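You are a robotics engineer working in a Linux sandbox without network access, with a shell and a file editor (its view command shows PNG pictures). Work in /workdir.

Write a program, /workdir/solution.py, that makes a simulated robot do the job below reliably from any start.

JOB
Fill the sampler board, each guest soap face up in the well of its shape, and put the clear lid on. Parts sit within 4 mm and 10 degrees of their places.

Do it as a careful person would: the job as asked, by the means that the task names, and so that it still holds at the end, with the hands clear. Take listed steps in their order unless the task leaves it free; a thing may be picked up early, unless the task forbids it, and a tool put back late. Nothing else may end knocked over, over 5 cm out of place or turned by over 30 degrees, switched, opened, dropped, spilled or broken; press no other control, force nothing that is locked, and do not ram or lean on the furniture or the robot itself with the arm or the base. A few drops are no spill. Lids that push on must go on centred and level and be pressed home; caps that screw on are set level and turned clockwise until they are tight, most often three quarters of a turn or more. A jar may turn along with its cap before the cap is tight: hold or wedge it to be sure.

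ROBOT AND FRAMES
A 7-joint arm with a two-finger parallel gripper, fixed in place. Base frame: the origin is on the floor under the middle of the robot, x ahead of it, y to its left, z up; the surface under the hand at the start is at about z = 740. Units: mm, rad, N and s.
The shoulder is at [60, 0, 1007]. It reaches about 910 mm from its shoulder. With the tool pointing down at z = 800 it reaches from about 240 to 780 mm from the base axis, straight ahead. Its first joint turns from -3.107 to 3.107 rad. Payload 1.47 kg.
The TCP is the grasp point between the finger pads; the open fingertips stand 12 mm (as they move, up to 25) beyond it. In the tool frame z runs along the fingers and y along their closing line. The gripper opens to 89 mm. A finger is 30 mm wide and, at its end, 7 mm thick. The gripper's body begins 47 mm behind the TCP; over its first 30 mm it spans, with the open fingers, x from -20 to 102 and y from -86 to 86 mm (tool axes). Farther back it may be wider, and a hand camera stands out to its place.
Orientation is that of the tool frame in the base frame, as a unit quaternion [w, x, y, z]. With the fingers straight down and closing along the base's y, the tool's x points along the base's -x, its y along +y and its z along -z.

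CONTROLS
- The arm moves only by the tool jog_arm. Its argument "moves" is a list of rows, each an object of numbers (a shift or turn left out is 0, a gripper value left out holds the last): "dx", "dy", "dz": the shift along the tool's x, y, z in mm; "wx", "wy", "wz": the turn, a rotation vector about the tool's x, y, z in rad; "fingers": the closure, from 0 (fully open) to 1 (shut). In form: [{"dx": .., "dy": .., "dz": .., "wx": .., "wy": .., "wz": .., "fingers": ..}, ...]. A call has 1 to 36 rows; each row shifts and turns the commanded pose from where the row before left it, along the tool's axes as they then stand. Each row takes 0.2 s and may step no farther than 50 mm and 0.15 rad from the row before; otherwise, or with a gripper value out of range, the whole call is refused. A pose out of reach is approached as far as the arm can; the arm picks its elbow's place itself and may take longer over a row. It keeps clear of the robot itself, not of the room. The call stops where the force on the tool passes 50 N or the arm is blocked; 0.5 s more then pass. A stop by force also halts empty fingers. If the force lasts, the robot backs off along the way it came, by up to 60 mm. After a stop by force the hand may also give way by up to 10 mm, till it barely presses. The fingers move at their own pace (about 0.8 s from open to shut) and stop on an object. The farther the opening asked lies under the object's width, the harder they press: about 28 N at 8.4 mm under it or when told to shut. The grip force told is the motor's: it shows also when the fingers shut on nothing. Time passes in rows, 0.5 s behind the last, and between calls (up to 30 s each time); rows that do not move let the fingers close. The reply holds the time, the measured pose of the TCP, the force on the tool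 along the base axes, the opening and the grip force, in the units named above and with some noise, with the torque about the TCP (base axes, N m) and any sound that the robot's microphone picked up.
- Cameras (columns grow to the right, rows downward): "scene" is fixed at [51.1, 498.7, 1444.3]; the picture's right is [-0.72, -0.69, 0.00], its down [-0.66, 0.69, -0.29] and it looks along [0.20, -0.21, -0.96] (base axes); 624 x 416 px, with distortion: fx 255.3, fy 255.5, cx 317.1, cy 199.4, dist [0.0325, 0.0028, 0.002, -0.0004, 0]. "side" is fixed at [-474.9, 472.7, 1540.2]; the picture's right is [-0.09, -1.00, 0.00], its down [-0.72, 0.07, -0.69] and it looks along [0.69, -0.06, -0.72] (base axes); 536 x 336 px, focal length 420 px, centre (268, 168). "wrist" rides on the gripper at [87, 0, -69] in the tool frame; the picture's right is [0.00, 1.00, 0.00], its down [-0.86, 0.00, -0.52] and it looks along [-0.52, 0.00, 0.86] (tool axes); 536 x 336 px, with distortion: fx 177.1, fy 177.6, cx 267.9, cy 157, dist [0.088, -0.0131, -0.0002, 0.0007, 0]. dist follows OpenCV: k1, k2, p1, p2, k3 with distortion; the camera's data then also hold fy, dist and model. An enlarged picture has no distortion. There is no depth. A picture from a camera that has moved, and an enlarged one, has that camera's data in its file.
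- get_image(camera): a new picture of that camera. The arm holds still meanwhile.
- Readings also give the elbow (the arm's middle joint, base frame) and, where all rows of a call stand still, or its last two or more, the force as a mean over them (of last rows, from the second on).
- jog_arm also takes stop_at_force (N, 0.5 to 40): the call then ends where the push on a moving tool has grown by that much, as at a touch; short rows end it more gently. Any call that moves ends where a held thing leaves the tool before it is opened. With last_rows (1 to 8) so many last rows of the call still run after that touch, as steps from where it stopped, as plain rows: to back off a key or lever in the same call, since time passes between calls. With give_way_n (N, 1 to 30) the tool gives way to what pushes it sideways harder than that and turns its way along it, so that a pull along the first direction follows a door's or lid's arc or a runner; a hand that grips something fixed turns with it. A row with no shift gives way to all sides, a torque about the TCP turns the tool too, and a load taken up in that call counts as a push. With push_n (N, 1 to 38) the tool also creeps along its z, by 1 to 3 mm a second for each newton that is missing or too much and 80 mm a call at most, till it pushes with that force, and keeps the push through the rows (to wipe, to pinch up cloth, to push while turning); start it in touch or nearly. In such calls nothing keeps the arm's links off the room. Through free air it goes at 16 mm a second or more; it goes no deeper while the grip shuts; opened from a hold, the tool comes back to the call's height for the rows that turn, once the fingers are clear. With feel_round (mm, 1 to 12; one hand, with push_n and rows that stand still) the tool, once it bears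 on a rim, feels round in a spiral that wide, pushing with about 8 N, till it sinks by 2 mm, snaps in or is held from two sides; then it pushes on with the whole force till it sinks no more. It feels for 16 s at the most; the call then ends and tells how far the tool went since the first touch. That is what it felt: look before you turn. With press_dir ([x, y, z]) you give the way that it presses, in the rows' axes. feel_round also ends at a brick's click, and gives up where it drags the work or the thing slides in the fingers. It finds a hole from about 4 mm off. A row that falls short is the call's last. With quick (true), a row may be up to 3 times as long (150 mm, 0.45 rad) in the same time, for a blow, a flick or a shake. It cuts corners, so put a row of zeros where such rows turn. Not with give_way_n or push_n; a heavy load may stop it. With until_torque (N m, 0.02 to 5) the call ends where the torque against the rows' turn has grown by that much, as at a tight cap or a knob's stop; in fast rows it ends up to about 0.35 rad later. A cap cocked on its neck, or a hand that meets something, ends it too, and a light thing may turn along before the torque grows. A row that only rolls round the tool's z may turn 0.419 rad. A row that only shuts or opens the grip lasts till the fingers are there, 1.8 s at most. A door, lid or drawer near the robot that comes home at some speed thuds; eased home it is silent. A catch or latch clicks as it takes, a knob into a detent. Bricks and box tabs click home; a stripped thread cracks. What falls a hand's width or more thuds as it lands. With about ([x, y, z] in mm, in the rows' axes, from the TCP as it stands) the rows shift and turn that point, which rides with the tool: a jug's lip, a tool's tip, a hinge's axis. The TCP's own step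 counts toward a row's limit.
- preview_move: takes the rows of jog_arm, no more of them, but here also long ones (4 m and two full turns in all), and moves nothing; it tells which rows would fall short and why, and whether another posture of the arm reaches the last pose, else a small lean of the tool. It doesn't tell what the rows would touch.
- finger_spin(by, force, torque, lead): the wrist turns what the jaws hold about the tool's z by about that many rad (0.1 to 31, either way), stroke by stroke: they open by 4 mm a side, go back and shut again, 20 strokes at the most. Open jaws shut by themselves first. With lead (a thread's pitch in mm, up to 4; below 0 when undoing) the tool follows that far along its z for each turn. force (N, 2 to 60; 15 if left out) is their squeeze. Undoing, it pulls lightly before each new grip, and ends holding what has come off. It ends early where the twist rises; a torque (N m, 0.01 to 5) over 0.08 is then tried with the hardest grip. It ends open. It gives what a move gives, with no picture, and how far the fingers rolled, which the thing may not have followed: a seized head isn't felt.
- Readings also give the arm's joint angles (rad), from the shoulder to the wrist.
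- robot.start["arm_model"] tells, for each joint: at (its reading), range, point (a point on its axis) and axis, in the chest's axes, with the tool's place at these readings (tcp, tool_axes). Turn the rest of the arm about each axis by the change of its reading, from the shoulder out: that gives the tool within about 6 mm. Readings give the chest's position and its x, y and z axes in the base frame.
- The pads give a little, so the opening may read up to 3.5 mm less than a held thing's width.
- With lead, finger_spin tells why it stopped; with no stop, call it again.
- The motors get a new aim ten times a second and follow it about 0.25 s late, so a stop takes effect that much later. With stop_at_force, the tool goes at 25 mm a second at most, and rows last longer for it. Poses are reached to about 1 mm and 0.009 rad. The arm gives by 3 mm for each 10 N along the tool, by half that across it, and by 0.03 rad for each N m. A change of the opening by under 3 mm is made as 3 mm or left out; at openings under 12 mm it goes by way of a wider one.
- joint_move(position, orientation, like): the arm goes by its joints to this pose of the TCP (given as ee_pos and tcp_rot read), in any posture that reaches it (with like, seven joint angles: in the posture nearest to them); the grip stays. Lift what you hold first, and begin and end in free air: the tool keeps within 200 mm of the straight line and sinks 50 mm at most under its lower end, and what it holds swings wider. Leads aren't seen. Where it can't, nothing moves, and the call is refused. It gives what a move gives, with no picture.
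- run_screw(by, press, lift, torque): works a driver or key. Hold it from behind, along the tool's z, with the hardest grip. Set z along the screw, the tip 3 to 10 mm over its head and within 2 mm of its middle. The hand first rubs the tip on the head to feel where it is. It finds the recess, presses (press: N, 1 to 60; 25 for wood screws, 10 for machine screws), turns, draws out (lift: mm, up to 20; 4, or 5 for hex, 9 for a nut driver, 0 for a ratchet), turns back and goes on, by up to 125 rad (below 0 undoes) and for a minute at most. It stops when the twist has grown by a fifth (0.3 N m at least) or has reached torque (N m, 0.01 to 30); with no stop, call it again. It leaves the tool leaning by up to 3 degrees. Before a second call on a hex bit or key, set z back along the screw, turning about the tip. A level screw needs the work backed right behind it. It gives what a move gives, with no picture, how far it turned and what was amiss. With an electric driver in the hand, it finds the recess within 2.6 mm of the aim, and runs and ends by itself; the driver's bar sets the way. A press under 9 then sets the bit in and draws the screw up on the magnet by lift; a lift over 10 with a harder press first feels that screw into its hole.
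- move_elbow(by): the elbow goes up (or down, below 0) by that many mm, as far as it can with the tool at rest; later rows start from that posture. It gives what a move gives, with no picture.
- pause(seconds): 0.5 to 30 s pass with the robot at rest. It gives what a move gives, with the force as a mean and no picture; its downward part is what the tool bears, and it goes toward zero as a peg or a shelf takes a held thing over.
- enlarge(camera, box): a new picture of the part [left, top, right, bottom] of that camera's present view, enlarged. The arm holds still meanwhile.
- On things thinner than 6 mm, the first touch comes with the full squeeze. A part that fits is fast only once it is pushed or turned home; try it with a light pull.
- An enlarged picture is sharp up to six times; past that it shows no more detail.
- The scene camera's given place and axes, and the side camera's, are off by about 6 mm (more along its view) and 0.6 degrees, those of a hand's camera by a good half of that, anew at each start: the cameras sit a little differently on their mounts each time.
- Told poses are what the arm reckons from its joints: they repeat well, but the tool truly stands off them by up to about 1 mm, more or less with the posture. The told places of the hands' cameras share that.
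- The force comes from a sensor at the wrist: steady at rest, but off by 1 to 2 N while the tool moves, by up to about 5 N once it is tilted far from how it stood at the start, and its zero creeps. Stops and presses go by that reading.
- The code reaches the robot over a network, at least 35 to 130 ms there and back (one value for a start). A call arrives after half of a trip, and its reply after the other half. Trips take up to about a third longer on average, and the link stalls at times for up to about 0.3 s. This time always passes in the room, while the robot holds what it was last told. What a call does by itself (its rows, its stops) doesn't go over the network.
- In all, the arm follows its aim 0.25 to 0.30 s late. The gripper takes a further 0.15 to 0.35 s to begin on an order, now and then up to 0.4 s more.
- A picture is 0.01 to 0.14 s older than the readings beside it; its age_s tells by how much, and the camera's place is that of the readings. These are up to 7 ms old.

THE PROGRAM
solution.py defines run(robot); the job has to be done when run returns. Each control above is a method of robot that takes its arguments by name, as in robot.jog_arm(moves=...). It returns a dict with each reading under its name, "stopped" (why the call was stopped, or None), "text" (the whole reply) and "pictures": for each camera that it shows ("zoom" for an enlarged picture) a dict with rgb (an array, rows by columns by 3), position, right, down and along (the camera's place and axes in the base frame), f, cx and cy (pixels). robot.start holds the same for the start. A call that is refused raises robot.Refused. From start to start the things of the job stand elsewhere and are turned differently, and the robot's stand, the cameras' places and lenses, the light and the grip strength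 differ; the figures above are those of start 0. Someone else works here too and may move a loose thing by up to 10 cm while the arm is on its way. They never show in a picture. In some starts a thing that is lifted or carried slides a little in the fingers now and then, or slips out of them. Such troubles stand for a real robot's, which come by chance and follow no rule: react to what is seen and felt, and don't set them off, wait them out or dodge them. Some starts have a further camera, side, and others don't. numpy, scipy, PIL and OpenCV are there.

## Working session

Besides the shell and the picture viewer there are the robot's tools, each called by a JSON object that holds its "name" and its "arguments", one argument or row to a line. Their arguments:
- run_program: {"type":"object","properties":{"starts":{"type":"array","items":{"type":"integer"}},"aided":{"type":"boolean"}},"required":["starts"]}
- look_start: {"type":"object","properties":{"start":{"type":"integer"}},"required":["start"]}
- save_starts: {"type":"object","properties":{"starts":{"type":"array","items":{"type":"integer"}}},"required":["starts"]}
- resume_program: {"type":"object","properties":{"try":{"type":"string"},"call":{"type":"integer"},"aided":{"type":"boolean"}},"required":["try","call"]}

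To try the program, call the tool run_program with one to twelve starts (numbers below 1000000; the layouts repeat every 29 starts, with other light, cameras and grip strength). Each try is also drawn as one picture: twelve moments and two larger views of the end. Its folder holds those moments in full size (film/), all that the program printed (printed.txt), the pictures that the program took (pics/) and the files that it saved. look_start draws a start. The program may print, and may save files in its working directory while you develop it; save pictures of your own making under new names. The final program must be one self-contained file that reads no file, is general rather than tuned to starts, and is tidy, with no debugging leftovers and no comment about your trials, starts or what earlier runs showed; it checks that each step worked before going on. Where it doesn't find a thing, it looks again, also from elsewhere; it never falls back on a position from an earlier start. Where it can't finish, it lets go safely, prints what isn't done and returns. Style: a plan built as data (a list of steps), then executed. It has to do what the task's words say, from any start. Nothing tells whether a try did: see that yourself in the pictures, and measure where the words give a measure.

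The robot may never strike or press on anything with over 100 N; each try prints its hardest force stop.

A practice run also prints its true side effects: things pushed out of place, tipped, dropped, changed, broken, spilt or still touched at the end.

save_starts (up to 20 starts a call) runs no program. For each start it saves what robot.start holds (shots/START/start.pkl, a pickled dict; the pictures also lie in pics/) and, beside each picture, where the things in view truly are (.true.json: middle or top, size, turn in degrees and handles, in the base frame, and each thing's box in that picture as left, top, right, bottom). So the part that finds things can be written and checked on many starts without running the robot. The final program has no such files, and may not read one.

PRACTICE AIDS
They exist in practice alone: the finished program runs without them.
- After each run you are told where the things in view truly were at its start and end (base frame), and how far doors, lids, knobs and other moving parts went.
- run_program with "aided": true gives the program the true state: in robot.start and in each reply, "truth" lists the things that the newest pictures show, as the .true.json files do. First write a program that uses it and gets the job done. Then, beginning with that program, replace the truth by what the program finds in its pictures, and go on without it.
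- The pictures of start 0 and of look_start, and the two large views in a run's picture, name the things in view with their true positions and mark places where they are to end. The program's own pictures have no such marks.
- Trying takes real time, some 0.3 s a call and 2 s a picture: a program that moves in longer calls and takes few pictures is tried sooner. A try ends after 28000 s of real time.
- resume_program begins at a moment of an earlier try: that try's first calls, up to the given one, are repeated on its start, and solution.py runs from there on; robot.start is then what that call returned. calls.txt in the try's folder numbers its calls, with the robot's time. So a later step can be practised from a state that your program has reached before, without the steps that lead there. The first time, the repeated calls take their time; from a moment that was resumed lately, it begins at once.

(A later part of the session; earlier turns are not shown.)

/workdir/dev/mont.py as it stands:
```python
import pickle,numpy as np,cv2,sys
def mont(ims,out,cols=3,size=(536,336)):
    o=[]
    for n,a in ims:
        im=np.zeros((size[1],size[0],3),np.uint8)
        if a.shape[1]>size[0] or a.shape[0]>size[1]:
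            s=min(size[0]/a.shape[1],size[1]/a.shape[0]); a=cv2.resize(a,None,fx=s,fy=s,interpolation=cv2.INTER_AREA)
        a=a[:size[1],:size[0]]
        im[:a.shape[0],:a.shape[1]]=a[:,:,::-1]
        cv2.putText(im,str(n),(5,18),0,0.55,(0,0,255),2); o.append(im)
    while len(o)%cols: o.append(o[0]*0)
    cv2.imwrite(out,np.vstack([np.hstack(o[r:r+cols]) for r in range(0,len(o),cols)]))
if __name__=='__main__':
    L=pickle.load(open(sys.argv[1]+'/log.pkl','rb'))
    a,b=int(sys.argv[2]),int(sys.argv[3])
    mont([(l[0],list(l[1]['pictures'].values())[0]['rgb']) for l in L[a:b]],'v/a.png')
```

```bash
cd /workdir && cat src/3_arm.py src/4_plan.py src/5_scene.py
```

```text
# ---------------------------------------------------------------- moving the arm

DOWN = pose(turn=(np.pi, 0, 0))
MAX_STRETCH, MAX_ROLL = 640.0, 2.6


def tool_pose(position, heading, lean=0.0):
    """Fingers down with the camera toward heading; a lean raises the camera's side."""
    return level(position, heading) @ DOWN @ pose(turn=(0, lean, 0))


def radius_of(point):
    return np.hypot(point[0] - SHOULDER[0], point[1] - SHOULDER[1])


def azimuth_of(point):
    return np.arctan2(point[1] - SHOULDER[1], point[0] - SHOULDER[0])


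def around_shoulder(radius, azimuth, z):
    return np.r_[SHOULDER[:2] + turned([radius, 0], azimuth), z]


def posture_of(tool):
    """The tool's tilt (two angles) and roll, as seen along the outstretched arm."""
    axes = (level((0, 0, 0), -azimuth_of(tool[:3, 3])) @ tool)[:3, :3]
    tilt = unit(np.cross([0, 0, -1], axes[:, 2])) * np.arccos(np.clip(-axes[2, 2], -1, 1))
    x = Rotation.from_rotvec(-tilt).apply(axes[:, 0])
    return np.array([tilt[0], tilt[1], np.arctan2(x[1], x[0])])


def with_posture(position, posture):
    tilted = level(position, azimuth_of(position)) @ pose(turn=(*posture[:2], 0))
    return tilted @ tool_pose((0, 0, 0), posture[2])


def stretch_of(tool):
    """How long the arm has to be for this pose."""
    wrist = tool[:3, 3] - HAND_LENGTH * tool[:3, 2] - SHOULDER
    along = wrist @ tool[:3, 2]
    return np.hypot(along, norm(wrist - along * tool[:3, 2]) - WRIST_OFFSET)


def is_cramped(tool):
    return min(radius_of(tool[:3, 3]), radius_of(tool[:3, 3] - HAND_LENGTH * tool[:3, 2])) < 190


def within_reach(tool):
    """The pose, shifted toward or away from the shoulder as far as the arm needs it."""
    outward = pose(around_shoulder(4.0, azimuth_of(tool[:3, 3]), SHOULDER[2]) - SHOULDER)
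    while stretch_of(tool) > MAX_STRETCH + 5 and not is_cramped(tool):
        tool = inverse(outward) @ tool
    while is_cramped(tool):
        tool = outward @ tool
    return tool


def viewpoint(point, distance, roll, lean=0.0, slant=0.3):
    """A pose whose camera sees the point from that distance and slant off the vertical."""
    heading = azimuth_of(point) + roll
    eye = point + distance * np.r_[turned([np.sin(slant), 0], heading), np.cos(slant)]
    tool = tool_pose(eye, heading, lean)
    return within_reach(tool @ pose(-CAMERA_MOUNT[:3, 3]))


def way_between(start, end, wrist_roll):
    """Closely spaced poses on a straight way that gives the robot's own stand a wide berth.

    The wrist rolls from wrist_roll the way that keeps it inside its range.
    """
    ends = np.array([start[:3, 3], end[:3, 3]])
    postures = np.array([posture_of(start), posture_of(end)])
    if abs(wrap(postures[1, 2] - postures[0, 2])) < 0.2:
        wrist_roll = postures[1, 2]
    postures[0, 2] = wrist_roll + wrap(postures[0, 2] - wrist_roll)
    berths = np.minimum([radius_of(point) for point in ends], 360)
    length = norm(ends[1] - ends[0])
    count = int(min(4 * length, 100 + length / 2) + 60 * norm(postures[1] - postures[0])) + 2
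    for share in np.linspace(0, 1, count)[1:-1]:
        mix = np.array([1 - share, share])
        point = mix @ ends
        point = around_shoulder(max(radius_of(point), mix @ berths), azimuth_of(point), point[2])
        yield with_posture(point, mix @ postures)
    yield end


class Arm:
    """Turns poses into rows of jog_arm and keeps track of the commanded pose."""

    def __init__(self, robot):
        self.robot = robot
        self.read(robot.start)
        self.aim = self.tool

    def read(self, reply):
        w, x, y, z = reply["tcp_rot"]
        self.tool = pose(reply["ee_pos"], Rotation.from_quat([x, y, z, w]).as_rotvec())
        self.opening, self.stopped = reply["opening"], reply["stopped"]
        self.wrist_roll = -reply["joint angles"][6]

    def rows_along(self, stops, step):
        """Rows that lead through the poses in turn, none of them longer than step."""
        def row(start, end):
            shift = inverse(start) @ end
            return np.r_[shift[:3, 3], Rotation.from_matrix(shift[:3, :3]).as_rotvec()]

        rows, start = [], self.aim
        for stop in stops:
            last = start
            for point in way_between(start, stop, self.wrist_roll):
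                longer = row(start, point)
                if norm(longer[:3]) > step or norm(longer[3:]) > 0.14:
                    rows.append(row(start, last))
                    start = last
                last = point
            if np.abs(row(start, stop)).max() > 1e-6:
                rows.append(row(start, stop))
            start = stop
        return [dict(zip(("dx", "dy", "dz", "wx", "wy", "wz"), map(float, row))) for row in rows]

    def move(self, *stops, opening=None, step=40.0, touch=None):
        """Go through poses, or with touch until that force is felt. Tells whether it got there."""
        rows = self.rows_along(stops, step) + [{"dx": 0.0} for _ in range(1 if touch else 2)]
        if opening is not None:
            rows[0]["fingers"] = closure(opening)
        guard = {"stop_at_force": touch} if touch else {}
        for first in range(0, len(rows), 36):
            self.read(self.robot.jog_arm(moves=rows[first:first + 36], **guard))
            if self.stopped:
                break
        miss = difference(self.tool, stops[-1])
        arrived = not self.stopped and norm(miss[:3]) < 3 and norm(miss[3:]) < 0.03
        self.aim = nudged(stops[-1], 0.2 * miss) if arrived else self.tool
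        return arrived

    def set_fingers(self, opening):
        self.read(self.robot.jog_arm(moves=[{"fingers": closure(opening)}] + [{"dx": 0.0}] * 3))

    def raise_elbow(self):
        """Bring the elbow back up if it has wandered off to one side."""
        if abs(wrap(self.wrist_roll - posture_of(self.tool)[2])) > 0.35:
            self.read(self.robot.move_elbow(by=300))


def closure(opening):
    return float(np.clip(1 - opening / MAX_OPENING, 0, 1))


# ---------------------------------------------------------------- choosing a grip

Grip = namedtuple("Grip", "tool width lean foot cost")   # foot: height of the fingers' lowest edge
Obstacle = namedtuple("Obstacle", "outline top")

TIP_HEIGHT = 13.0      # of the fingertips above a soap's underside
TIP_MARGIN = 1.5       # kept between the fingertips and the board
PICK_PLAY, RELEASE_PLAY = 10.0, 5.0
LIFT = 65.0


def obstacle(frame, outline, height):
    return Obstacle(apply(frame, at_height(outline, 0.0))[:, :2], frame[2, 3] + height)


@lru_cache(maxsize=None)
def hand_points(opening):
    """Points on the surface of the hand, in the tool frame."""
    points = []
    for low, high in hand_boxes(opening):
        counts = np.clip(np.ceil((high - low) / 4) + 1, 2, 9).astype(int)
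        grid = np.stack(np.meshgrid(*map(np.linspace, low, high, counts)), -1).reshape(-1, 3)
        points.append(grid[((grid == low) | (grid == high)).any(1)])
    return np.vstack(points)


def clearance(tool, opening, obstacles):
    """The least distance between the hand and the obstacles, up to 20 mm."""
    points = apply(tool, hand_points(round(opening)))
    least = 20.0
    for outline, top in obstacles:
        low = points[points[:, 2] < top + least]
        if len(low):
            least = min(least, np.maximum(outside(outline, low[:, :2]), low[:, 2] - top).min())
    return least


@lru_cache(maxsize=None)
def grips_of(soap):
    """The ways to hold a soap, with the tool's pose in the soap's frame."""
    grips = []
    for degrees, cost in soap.grips.items():
        for heading in np.radians([degrees + 90, degrees - 90]):
            x, y = turned(soap.hull, -heading).T
            touching = [x[y < y.min() + 0.4], x[y > y.max() - 0.4]]
            middle = (max(side.min() for side in touching) + min(side.max() for side in touching)) / 2
            centre, width = turned([middle, (y.min() + y.max()) / 2], heading), np.ptp(y)
            for lean in np.arange(0, 0.91, 0.075):
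                dip = FINGER_HALF_WIDTH * np.sin(lean)
                foot = max(TIP_HEIGHT - dip, 3.5)
                beyond = (TIP_HEIGHT + 4 - foot - dip) / np.cos(lean)
                tool = tool_pose((*centre, TIP_HEIGHT + 4), heading, lean)
                tool = tool @ pose((0, 0, beyond - fingertip(width)))
                grips.append(Grip(tool, width, lean, foot, cost + 6 * lean + 10 * lean ** 2))
    return grips


def hand_cost(tool, opening, obstacles):
    """How awkward it is to come down to this pose; infinite where it can't be done."""
    roll = abs(posture_of(tool)[2])
    if roll > MAX_ROLL or is_cramped(tool) or max(
            stretch_of(tool), stretch_of(raised(tool, LIFT))) > MAX_STRETCH:
        return np.inf
    room = clearance(tool, opening, obstacles)
    return 0.15 * roll ** 2 + 0.3 * max(4 - room, 0) ** 2 if room > -1 else np.inf


def release_height(grip):
    """How far above the well's floor a soap in this grip has to be let go."""
    return max(BOARD_TOP - WELL_FLOOR + TIP_MARGIN - grip.foot, 0.0)


def seating_costs(soap, board, obstacles):
    """For each grip, the least cost of putting the soap into its well, and the seat for it."""
    options = []
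    for grip in grips_of(soap):
        seats = [soap.seat @ turn for turn in soap.turns]
        costs = [hand_cost(raised(board @ seat, release_height(grip)) @ grip.tool,
                           grip.width + RELEASE_PLAY, obstacles)
                 if grip.lean < 0.5 else np.inf for seat in seats]
        options.append((grip.cost + min(costs), seats[int(np.argmin(costs))]))
    return options


def best_transfer(soap, frame, seating, obstacles):
    """The cost, grip and seat of the best way from a standing soap straight to its well."""
    options = [(cost + hand_cost(frame @ grip.tool, grip.width + PICK_PLAY, obstacles), grip, seat)
               for grip, (cost, seat) in zip(grips_of(soap), seating) if cost < np.inf]
    return min(options, key=lambda option: option[0], default=(np.inf, None, None))


def best_detour(soap, frame, spot, seating, obstacles):
    """The cost, grip and stop of the best way that sets the soap down at a spot first."""
    picks = [(grip.cost / 2 + hand_cost(frame @ grip.tool, grip.width + PICK_PLAY, obstacles), grip)
             for grip in grips_of(soap)]
    picks = sorted((pick for pick in picks if pick[0] < np.inf), key=lambda pick: pick[0])[:8]
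    options = []
    for yaw in np.arange(0, 2 * np.pi / soap.order, np.pi / 9):
        stop = level(spot, yaw)
        onward = best_transfer(soap, stop, seating, obstacles)[0]
        options += [(cost + hand_cost(stop @ grip.tool, grip.width + PICK_PLAY, obstacles) + onward,
                     grip, stop) for cost, grip in picks]
    return min(options, key=lambda option: option[0], default=(np.inf, None, None))


# ---------------------------------------------------------------- what is where

class Setback(Exception):
    """Something didn't work out; the step may be tried again."""


class Scene:
    """What is known of the things on the table, and the cameras that tell it."""

    def __init__(self, robot, arm):
        self.robot, self.arm = robot, arm
        self.tints, self.correction = {}, np.eye(4)
        self.first_views = {camera: self.view(camera, picture)
                            for camera, picture in robot.start["pictures"].items()}
        self.table, self.table_z = np.zeros((0, 2)), TABLE_Z
        self.board = self.lid = None
        self.places = {name: [] for name in SOAPS}    # where each soap may be, likeliest first
        self.filled = set()

    def view(self, camera, picture):
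        on_hand = (self.correction, self.arm.opening) if camera == "wrist" else ()
        view = View(picture, self.tints.get(camera), *on_hand)
        self.tints[camera] = view.table_tint
        return view

    def look(self, camera="wrist"):
        return self.view(camera, self.robot.get_image(camera=camera)["pictures"][camera])

    def look_closely(self, points, margin=1.3):
        """An enlarged picture from the hand that holds these points."""
        lens = self.first_views["wrist"]
        camera = self.arm.tool @ CAMERA_MOUNT @ self.correction
        pixels = lens.project(apply(lens.frame @ inverse(camera), points))
        low, high = (np.clip(bound(pixels, 0), 0, lens.size) for bound in (np.min, np.max))
        half = lens.size / 2 * np.clip(margin * ((high - low) / lens.size).max(), 0.2, 0.9)
        middle = np.clip((low + high) / 2, half, lens.size - half)
        box = [int(round(side)) for side in (*(middle - half), *(middle + half))]
        return self.view("wrist", self.robot.enlarge(camera="wrist", box=box)["pictures"]["zoom"])

    def survey(self, views):
        """Take in all that wide pictures show."""
        near = np.array([*SHOULDER[:2] + turned([450, 0], azimuth_of(self.arm.tool[:3, 3])) / 2,
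                         TABLE_Z])
        for view in views:
            outline = view.table_outline()
            if outline is not None:
                corners = view.on_plane(outline, TABLE_Z)[:, :2]
                self.table = hull(np.vstack([self.table, corners[norm(corners) < 1500]]))
        if self.board is None:
            score, frame = max((find_board(view, near, 800) for view in views), key=first)
            self.board = frame if score > 0.25 else None
        if self.lid is None:
            score, frame = max((find_lid(view, near, 800, self.board) for view in views), key=first)
            self.lid = frame if score > 0.1 else None
        self.note_soaps(views)

    def note_soaps(self, views):
        """Put clear sightings of the loose soaps first and keep doubtful ones for later."""
        for name in SOAPS.keys() - self.filled:
            sightings = [(score * self.trust(view, middle), middle) for view in views
                         for score, middle in soap_sightings(view, SOAPS[name])]
            sightings.sort(key=first, reverse=True)
            ranked = [middle for score, middle in sightings if score > 0.5] + self.places[name]
            self.places[name] = []
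            for middle in ranked + [middle for _, middle in sightings]:
                if all(norm(middle - other) > 35 for other in self.places[name]):
                    self.places[name].append(middle)

    def trust(self, view, point):
        """Less for what is seen from afar, or where the board and the lid add their colours."""
        busy = any(frame is not None and outside(CASE, apply(inverse(frame), point)[:2]) < 8
                   for frame in (self.board, self.lid))
        return (0.3 if busy else 1.0) * np.interp(view.scale(point), [0.3, 0.6], [0.6, 1.0])

    def see_board(self, views, spread, in_front=()):
        """Measure the board, and find it anew if it has been moved."""
        targets = [board_target(view, self.filled, in_front) for view in views]
        found = fit(targets, self.board, spread, 8)
        if found.quality < 0.8:
            rough = find_board(views[0], self.board[:3, 3], 130)[1]
            guesses = [] if rough is None else [
                raised(rough, self.table_z - TABLE_Z) @ turn for turn in LID.turns]
            found = best_fit([found] + [fit(targets, guess, spread, 12) for guess in guesses])
        if found.quality < 0.65:
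            raise Setback("the board is not to be seen")
        self.board = found.frame

    def obstacles(self, but):
        found = [Obstacle(rectangle(9000, 9000), self.table_z), obstacle(self.board, CASE, BOARD_TOP)]
        if self.lid is not None and but is not LID:
            found += [obstacle(self.lid, CASE, LID_FRAME[1]),
                      obstacle(self.lid, circle(KNOB_WIDTH / 2), KNOB_TOP)]
        for name, soap in SOAPS.items():
            if soap is not but and name in self.filled:
                found.append(obstacle(self.board @ soap.seat, soap.hull, SOAP_HEIGHT))
            elif soap is not but and self.places[name]:
                frame = level((*self.places[name][0][:2], self.table_z), 0)
                found.append(obstacle(frame, circle(25), SOAP_HEIGHT))
        return found

    def spots(self, radii, step, near):
        """Points well inside the table's edges, the nearest first."""
        points = [around_shoulder(radius, azimuth, self.table_z)
                  for radius in radii for azimuth in np.arange(-2.4, 2.5, step)]
        points = [point for point in points
                  if len(self.table) > 2 and outside(self.table, point[:2]) < -80]
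        return sorted(points, key=lambda point: norm(point[:2] - near[:2]))

    def free_spot(self, soap, near):
        """A handy place on the table with room all round it."""
        things = self.obstacles(but=soap)[1:]
        spots = self.spots(range(400, 641, 40), 0.07, near)
        if not spots:
            raise Setback("no free place on the table")
        return max(spots, key=lambda spot: min(
            75, *(outside(thing.outline, spot[:2]) for thing in things)))


def first(entry):
    return entry[0]
```

```bash
cd /workdir && cat src/6_job.py src/9_dev.py; cat dev/rp.py dev/draw.py dev/S.py
```

```text
# ---------------------------------------------------------------- the job

Hold = namedtuple("Hold", "part in_hand")

TOUCH = 4.0
SINK = BOARD_TOP - WELL_FLOOR       # how far a soap or the lid goes down past the board's top
HOVER, GAP = 32.0, 3.5              # first above its seat, and then above the board's top
CALIBRATION_VIEWS = [(300, 0, 0, 0.2), (240, 1.4, 0, 0.2), (270, 1.3, -0.3, 0.75),
                     (240, -1.3, 0.4, 0), (240, -1.7, 0, 0.2)]   # distance, roll, lean, slant


def misfit(part, frame, goal):
    """How far, at most, the underside of a part lies beside its place."""
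    underside = at_height(part.hull, 0.0)
    return norm((apply(frame, underside) - apply(goal, underside))[:, :2]).max()


class Job:
    def __init__(self, robot):
        self.arm = Arm(robot)
        self.scene = Scene(robot, self.arm)
        self.hold = None

    # ---- moving

    def go(self, *stops, **how):
        """A move that has to get through."""
        arrived = self.arm.move(*stops, **how)
        self.check_hold()
        if not arrived and (self.arm.stopped or norm(self.arm.tool[:3, 3] - stops[-1][:3, 3]) > 15):
            raise Setback(f"a move fell short ({self.arm.stopped})")

    def check_hold(self):
        if self.hold and self.arm.opening < 12:
            part, self.hold = self.hold.part, None
            raise Setback(f"the {part.name} slipped out of the fingers")

    def overhead(self, tool):
        """The pose, raised till the hand and its load clear all that stands on the table."""
        points = apply(tool, hand_points(30))
        if self.hold:
            points = np.vstack([points, self.hold.part.corners(tool @ self.hold.in_hand)])
        return raised(tool, max(self.scene.table_z + KNOB_TOP + 8 - points[:, 2].min(), 0))

    def travel(self, target, opening=None):
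        self.go(self.overhead(self.arm.aim), self.overhead(target), target, opening=opening)

    def look_at(self, point, distance):
        """Bring the hand camera over a point, rolling the wrist as little as may be."""
        radius = radius_of(point)
        roll = np.clip(self.arm.wrist_roll, -1.6, 1.6) if radius < 600 else 0.0
        lean = np.interp(radius, [680, 850], [0, 0.6])
        self.travel(viewpoint(point, distance, roll, lean, 0.4 - lean))
        self.arm.raise_elbow()

    def searches(self):
        """Yields at once, and then after each look over the table from another place."""
        yield
        for spot in self.scene.spots([480], 0.5, self.arm.tool[:3, 3]):
            self.travel(viewpoint(spot, 400, 0.0, 0.3, 0.1))
            self.scene.survey([self.scene.look(camera) for camera in self.scene.first_views])
            yield

    # ---- the board

    def survey(self):
        self.scene.survey(list(self.scene.first_views.values()))

    def find_board(self):
        scene = self.scene
        for _ in self.searches():
            if scene.board is not None:
                self.travel(viewpoint(scene.board[:3, 3], *CALIBRATION_VIEWS[0]))
                view = scene.look()
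                try:
                    scene.see_board([view], FREE)
                    return scene.note_soaps([view])
                except Setback:
                    scene.board = None
        raise Setback("the board was not found")

    def calibrate(self):
        scene, views, boards = self.scene, [], []
        self.find_board()
        for view in CALIBRATION_VIEWS:
            top = raised(scene.board, BOARD_TOP)
            self.travel(viewpoint(top[:3, 3], *view))
            views.append(scene.look_closely(apply(top, at_height(SLAB, 0.0)), margin=1.1))
            scene.see_board(views[-1:], FREE)
            boards.append(scene.board)
        correction, board, disagreement = solve_mount(views, boards)
        if disagreement > 2.0:
            raise Setback("the views of the board disagree")
        scene.correction, scene.board, scene.table_z = correction, board, board[2, 3]

    # ---- the soaps

    def find_soap(self, soap):
        scene = self.scene
        for _ in self.searches():
            tried = []
            for _ in range(4):
                fresh = [place for place in scene.places[soap.name]
                         if all(norm(place - other) > 35 for other in tried)]
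                if not fresh:
                    break
                self.look_at(fresh[0], 200)
                scene.note_soaps([scene.look()])
                place = min(scene.places[soap.name], key=lambda seen: norm(seen - fresh[0]))
                view = scene.look_closely(soap.corners(level((*place[:2], scene.table_z), 0)), 1.7)
                found = fit_standing_soap(view, soap, place, scene.table_z)
                if found.quality > 0.75:
                    scene.places[soap.name] = [raised(found.frame, SOAP_HEIGHT / 2)[:3, 3]]
                    return found.frame
                tried.append(place)
            scene.places[soap.name] = []
        raise Setback(f"the {soap.name} was not found")

    def close_in(self, part, frame, grip_pose, opening, height, measure):
        """Come down on a part, looking once more from just above it, and grip it."""
        self.travel(raised(frame @ grip_pose, height), opening)
        found = measure(frame)[1]
        if found.quality < 0.6 or misfit(part, found.frame, frame) > 6:
            raise Setback(f"the {part.name} has been moved")
        tool = found.frame @ grip_pose
        if not self.arm.move(raised(tool, height - 8), tool, step=4, touch=2 * TOUCH):
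            raise Setback(f"the fingers met something beside the {part.name}")
        self.arm.set_fingers(0)
        if not 20 < self.arm.opening < opening - 3:
            self.arm.set_fingers(opening)
            raise Setback(f"the fingers missed the {part.name}")
        view, gripped = measure(found.frame)
        frame = gripped.frame if gripped.quality > 0.6 else found.frame
        self.hold = Hold(part, inverse(view.tool) @ frame)

    def pick_soap(self, soap, frame, grip):
        def measure(guess):
            view = self.scene.look_closely(soap.corners(guess))
            target = soap_target(view, soap)
            found = fit([target], guess, ON_TABLE, 4)
            if found.quality < 0.85:
                found = best_fit([found] + [fit([target], guess @ level((0, 0, 0), yaw), ON_TABLE, 5)
                                            for yaw in (-0.9, -0.6, -0.3, 0.3, 0.6, 0.9)])
            return view, found

        height = SOAP_HEIGHT + 10 - grip.foot
        self.close_in(soap, frame, grip.tool, grip.width + PICK_PLAY, height, measure)

    def measure_held(self, views):
        """Where the part in the hand is now; it may have slid in the fingers."""
        part, in_hand = self.hold
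        targets = [lid_target(view) if part is LID else soap_target(view, part) for view in views]
        tool = views[0].tool
        found = fit(targets, tool @ in_hand, IN_HAND, 4)
        if found.quality < 0.8:
            slides = [pose(shift, (0, tilt, 0)) for tilt in (-0.25, 0, 0.25)
                      for shift in ((0, 0, 0), (5, 0, 2), (-5, 0, 2), (0, 0, 6))]
            found = best_fit([found] + [fit(targets, tool @ slide @ in_hand, FREE, 6)
                                        for slide in slides])
        if found.quality < 0.55:
            raise Setback(f"the {part.name} sits badly in the fingers")
        self.hold = Hold(part, inverse(tool) @ found.frame)
        return found.frame

    def align(self, seat):
        """Bring the held part just above its seat; gives the tool's pose with the part seated."""
        scene, part = self.scene, self.hold.part
        for looks in range(6):
            corners = part.corners(self.arm.tool @ self.hold.in_hand)
            views = [scene.look()] if looks == 0 or part is LID else []
            if part is LID:
                views += [scene.look_closely(corners[side], 1.0)
                          for side in (corners @ (scene.board[:3, 0]) > corners.mean(0) @ scene.board[:3, 0],
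                                       corners @ (scene.board[:3, 0]) < corners.mean(0) @ scene.board[:3, 0])]
            else:
                views.append(scene.look_closely(corners, 1.6))
            frame = self.measure_held(views if part is LID else views[-1:])
            before = scene.board
            scene.see_board(views, (3, 3, 0.4, 0.002, 0.002, 0.02) if looks == 0 else
                            (0.3, 0.3, 0.3, 0.001, 0.001, 0.002),
                            [] if part is LID else [part.corners(frame)])
            goal = scene.board @ seat
            tool = goal @ inverse(self.hold.in_hand)
            if misfit(LID, scene.board, before) > 10:
                self.travel(raised(tool, HOVER))
                continue
            slant = difference(frame, goal)[3:]
            if looks and misfit(part, frame, goal) < 0.7 and norm(slant[:2]) < 0.025:
                return nudged(self.arm.aim, np.r_[(goal - frame)[:3, 3], 0, 0, 0])
            height = frame[2, 3] - goal[2, 3]
            self.go(raised(tool, max(height - 8, SINK + GAP)), raised(tool, SINK + GAP), step=10)
        return tool

    def lower_into(self, seat, short_by):
        """Set the held part into its seat, but for short_by, and let go of it."""
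        part = self.hold.part
        self.travel(raised(self.scene.board @ seat, HOVER) @ inverse(self.hold.in_hand))
        for _ in range(4):
            seated = self.align(seat)
            self.arm.move(raised(seated, short_by or -1.5), step=1.5, touch=TOUCH)
            self.check_hold()
            if self.arm.tool[2, 3] - seated[2, 3] < short_by + 3:
                return self.let_go()
            self.go(raised(seated, SINK + GAP + 6), step=10)
        raise Setback(f"the {part.name} does not go into its place")

    def let_go(self):
        self.hold = None
        self.arm.set_fingers(self.arm.opening + 2 + RELEASE_PLAY)
        self.go(raised(self.arm.aim, 20), self.overhead(raised(self.arm.aim, 20)), step=15)

    def set_down(self, frame):
        """Stand the held part on the table and let go of it."""
        part = self.hold.part
        self.travel(raised(frame, 40) @ inverse(self.hold.in_hand))
        tool = frame @ inverse(self.hold.in_hand)
        self.arm.move(raised(tool, 10), step=5, touch=TOUCH)
        if not self.arm.stopped:
            self.arm.move(raised(tool, -3), step=1.5, touch=TOUCH)
        self.scene.places[part.name] = [raised(frame, SOAP_HEIGHT / 2)[:3, 3]]
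        self.let_go()

    def is_seated(self, soap, view):
        seat = self.scene.board @ soap.seat
        found = fit([soap_target(view, soap, upper_only=True)], seat, IN_WELL, 1.5)
        return found.quality > 0.6 and norm(found.frame[:3, 3] - seat[:3, 3]) < 2.5

    def seat_soap(self, soap):
        scene = self.scene
        for may_detour in (True, False):
            frame = self.find_soap(soap)
            obstacles = scene.obstacles(but=soap)
            seating = seating_costs(soap, scene.board, obstacles)
            cost, grip, seat = best_transfer(soap, frame, seating, obstacles)
            if cost < 4 or not may_detour:
                break
            spot = scene.free_spot(soap, frame[:3, 3])
            detour_cost, detour_grip, stop = best_detour(soap, frame, spot, seating, obstacles)
            if not detour_cost + 2.5 < cost:
                break
            self.pick_soap(soap, frame, detour_grip)
            self.set_down(stop)
        if cost == np.inf:
            raise Setback(f"the {soap.name} can't be brought to its well")
        self.pick_soap(soap, frame, grip)
        self.lower_into(seat, release_height(grip))
        if not self.is_seated(soap, scene.look_closely(soap.corners(scene.board @ seat), 1.6)):
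            raise Setback(f"the {soap.name} is not seated")
        scene.filled.add(soap.name)

    # ---- the lid

    def knob_grip(self, frame):
        """The grip on the knob, in the lid's frame, that closes along the lid's length."""
        grips = [tool_pose((0, 0, LID_FRAME[1] + 6 + fingertip(KNOB_WIDTH)), heading)
                 for heading in (np.pi / 2, -np.pi / 2)]
        return min(grips, key=lambda grip: abs(posture_of(frame @ grip)[2]))

    def check_wells(self):
        scene = self.scene
        self.look_at(scene.board[:3, 3], 260)
        view = scene.look_closely(LID.corners(scene.board), 1.1)
        scene.see_board([view], ON_TABLE)
        scene.filled = {name for name, soap in SOAPS.items() if self.is_seated(soap, view)}
        if len(scene.filled) < len(SOAPS):
            raise Setback("not all wells are filled")

    def find_lid(self):
        scene = self.scene
        for _ in self.searches():
            if scene.lid is not None:
                self.look_at(scene.lid[:3, 3], 320)
                view = scene.look()
                rough, scene.lid = find_lid(view, scene.lid[:3, 3], 150, scene.board)[1], None
                if rough is not None:
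                    rough = raised(rough, scene.table_z - TABLE_Z)
                    view = scene.look_closely(LID.corners(rough), 1.15)
                    found = fit([lid_target(view)], rough, ON_TABLE, 12)
                    if found.quality > 0.5:
                        scene.lid = found.frame
                        return found.frame
        raise Setback("the lid was not found")

    def put_lid_on(self):
        def measure(guess):
            view = scene.look()
            return view, fit([lid_target(view)], guess, ON_TABLE, 5)

        scene = self.scene
        frame = self.find_lid()
        grip = self.knob_grip(frame)
        self.close_in(LID, frame, grip, KNOB_WIDTH + 16, KNOB_TOP + 4 - LID_FRAME[1], measure)
        seat = min((LID.seat @ turn for turn in LID.turns),
                   key=lambda seat: abs(posture_of(scene.board @ seat @ grip)[2]))
        self.lower_into(seat, 0.0)

    def check_lid(self):
        scene = self.scene
        self.look_at(scene.board[:3, 3], 280)
        view = scene.look_closely(LID.corners(scene.board), 1.2)
        seat = scene.board @ LID.seat
        found = fit([lid_target(view)], seat, FREE, 6)
        if found.quality < 0.5 or norm(LID.corners(found.frame) - LID.corners(seat)).max() > 3.5:
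            raise Setback("the lid is not seated")

    def recover(self):
        """Get the hand free and clear after a setback."""
        self.go(self.overhead(self.arm.aim), step=20)
        if self.hold and self.hold.part is not LID:
            spot = self.scene.free_spot(self.hold.part, self.arm.tool[:3, 3])
            self.set_down(level(spot, yaw_of(self.arm.tool @ self.hold.in_hand)))


Step = namedtuple("Step", "title action arguments")

PLAN = [
    Step("look over the table", Job.survey, ()),
    Step("measure the board", Job.calibrate, ()),
    *(Step(f"seat the {name} soap", Job.seat_soap, (soap,)) for name, soap in SOAPS.items()),
    Step("check the wells", Job.check_wells, ()),
    Step("put the lid on", Job.put_lid_on, ()),
    Step("check the lid", Job.check_lid, ()),
]


def run(robot):
    job = Job(robot)
    for step in PLAN:
        for _ in range(3):
            try:
                step.action(job, *step.arguments)
                print("done:", step.title)
                break
            except Setback as setback:
                print(f"{step.title}: {setback}")
                job.recover()


# ======== DEV ========
import pickle as _pk, time as _tm, traceback as _tb
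np.set_printoptions(precision=2, suppress=True, linewidth=200)
_LOG = []; _N = [0]
class _Proxy:
    def __init__(s, r): s._r = r; s.start = r.start; s.Refused = r.Refused
    def __getattr__(s, n):
        def f(**k):
            r = getattr(s._r, n)(**k); _N[0] += 1
            _LOG.append((n, k, {a: b for a, b in r.items() if a != 'text'}))
            if r.get('stopped'): print('   [%d] stop: %s' % (_N[0], r['stopped'][:110]), r.get('force'), r.get('opening'))
            if 'sound' in r.get('text', '') or 'thud' in r.get('text', ''): print('   [%d] SOUND' % _N[0], [l for l in r['text'].split('\n') if 'sound' in l or 'thud' in l])
            if r.get('pictures'): _P[0] += 1
            return r
        return f
_P = [0]
def _d(a, b): return difference(a, b) * [1, 1, 1, 1e3, 1e3, 1e3]
_fit0 = fit
def fit(targets, guess, spread, reach, prior=None):
    r = _fit0(targets, guess, spread, reach, prior)
    import sys
    f = sys._getframe(1); nm = f.f_code.co_name
    if not nm.startswith('<'):
        print('   [%d] fit %-14s q %.2f n %3d' % (_N[0], nm, r.quality, r.count), _d(r.frame, guess))
    _LOG.append(('fit', nm, dict(call=_N[0], guess=guess, frame=r.frame, quality=r.quality, spread=spread, reach=reach, n=len(targets), kind=targets[0].contour.__qualname__,
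        vars={k: (v.name if isinstance(v, Soap) else set(v) if isinstance(v, set) else v) for k, v in zip(targets[0].contour.__code__.co_freevars, [c.cell_contents for c in targets[0].contour.__closure__]) if k != 'view'},
        views=[t.view._id for t in targets])))
    return r
_view0 = Scene.view
def _view(self, camera, picture):
    v = _view0(self, camera, picture); v._id = len(_LOG) - 1
    _LOG.append(('view', camera, dict(id=v._id, tint=v.table_tint, correction=self.correction, opening=v.opening, aim=self.arm.aim, tool=self.arm.tool, vtool=v.tool)))
    return v
Scene.view = _view
_move0 = Arm.move
def _move(self, *stops, **how):
    r = _move0(self, *stops, **how)
    _LOG.append(('move', how, dict(target=stops[-1], tool=self.tool, arrived=r)))
    if not r: print('   [%d] short' % _N[0], _d(self.tool, stops[-1]))
    return r
Arm.move = _move
def _trace(cls, name, show):
    f0 = getattr(cls, name) if cls else globals()[name]
    def f(*a, **k):
        r = f0(*a, **k); print('   [%d] %s' % (_N[0], name), show(r, *a)); return r
    setattr(cls, name, f) if cls else globals().__setitem__(name, f)
_trace(None, 'solve_mount', lambda r, *a: (_d(r[0], np.eye(4)), r[1][:3, 3], round(np.degrees(yaw_of(r[1])), 2), round(r[2], 2)))
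_trace(Job, 'pick_soap', lambda r, j, s, f, g: (s.name, f[:3, 3], 'lean %.2f width %.1f opening %.1f roll %.2f' % (g.lean, g.width, j.arm.opening, j.arm.wrist_roll), _d(j.hold.in_hand, inverse(g.tool))))
_misfit0 = misfit
def misfit(p, a, b):
    import sys
    r = _misfit0(p, a, b)
    if sys._getframe(1).f_code.co_name == 'align' and np.abs(a[2, 3] - b[2, 3]) > 5: print('   [%d] misfit %.2f' % (_N[0], r), _d(a, b))
    return r
_run0 = run
def run(robot):
    t0 = _tm.time(); c0 = _tm.process_time()
    try:
        _run0(_Proxy(robot))
    except Exception:
        print(_tb.format_exc())
    print('calls', _N[0], 'pics', _P[0], 'real %.0f cpu %.0f' % (_tm.time() - t0, _tm.process_time() - c0))
    _pk.dump((robot.start, _LOG), open('log.pkl', 'wb'))
from draw import *
from mont import mont
import pickle,sys,glob
class Run:
    def __init__(s,n):
        s.dir=glob.glob(f'/workdir/runs/{int(n):03d}_*')[0] if str(n).isdigit() else n
        s.start,s.L=pickle.load(open(s.dir+'/log.pkl','rb'))
        s.V={e[2]['id']:e[2] for e in s.L if e[0]=='view'}
        s.call={}; c=0
        for i,e in enumerate(s.L):
            if e[0] not in ('view','fit','move'): c+=1
            s.call[i]=c
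        s.idx={}
        for i,c in s.call.items(): s.idx.setdefault(c,i)
        s.fits=[dict(e[2],who=e[1]) for e in s.L if e[0]=='fit']
    def view(s,i):
        d=s.V[i]; p=list(s.L[i][2]['pictures'].values())[0]
        return View(p,d['tint'],d['correction'] if d['opening'] is not None else np.eye(4),d['opening'])
    def at(s,call): return s.view(s.idx[call])
    def targets(s,f):
        o=[]
        for i in f['views']:
            v=s.view(i); a=f['vars']; k=f['kind']
            if k.startswith('soap'): o.append(soap_target(v,SOAPS[a['soap']],a['upper_only']))
            elif k.startswith('board'): o.append(board_target(v,a['filled'],a['in_front']))
            else: o.append(lid_target(v))
        return o
    def first(s,call,who=None):
        return [f for f in s.fits if f['call']==call and (who is None or f['who']==who)][0]
def gray(a): return np.uint8(np.dstack([np.clip(a,0,1)]*3)*255)
if __name__=='__main__':
    R=Run(sys.argv[1]); ims=[]
    for a in sys.argv[2:]:
        a=a.split(':'); c=int(a[0].rstrip('mp'))
        if a[0].endswith('p'): ims.append((c,np.uint8(R.at(c).rgb))); continue
        f=R.first(c,a[1] if len(a)>1 else None)
        for t in R.targets(f):
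            ims.append(('%d %s %.2f'%(c,f['who'],f['quality']),draw(t,f['frame'],1)))
            if a[0].endswith('m'): ims.append(('',gray(t.inside)))
    mont(ims,'/workdir/v/a.png',cols=3 if len(ims)<10 else 4)
from S import *
def draw(target,frame,up=2,crop=None):
    v=target.view
    im=cv2.resize(np.uint8(v.rgb),None,fx=up,fy=up,interpolation=cv2.INTER_CUBIC)
    p,a=target.contour(frame)
    if len(p):
        P=apply(frame,p); px=v.project(P); n=unit((a@frame[:3,:3].T@v.frame[:3,:3])[:,:2])
        off,cl=edge_offsets(target,px,n,3.0)
        for q,o,c in zip(px,off,cl):
            good=c>.25 and abs(o)<max(1.2,.4*v.scale(P.mean(0)))
            cv2.circle(im,tuple(np.int32(((q+.5)*up-.5)*16)),16,(0,255,0) if good else (255,0,0),-1,cv2.LINE_AA,4)
    return im
def resid(target,frame):
    v=target.view; p,a=target.contour(frame)
    P=apply(frame,p); px=v.project(P); n=unit((a@frame[:3,:3].T@v.frame[:3,:3])[:,:2])
    off,cl=edge_offsets(target,px,n,3.0)
    return p,a,off/v.scale(P.mean(0)),cl
import glob,os,types,sys
_d=os.path.dirname(os.path.abspath(__file__))
_src=''.join(open(f).read() for f in sorted(glob.glob(_d+'/../src/[1-8]_*.py')))
open(_d+'/_sol.py','w').write(_src)
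from _sol import *
np.set_printoptions(precision=3,suppress=True,linewidth=200)
```

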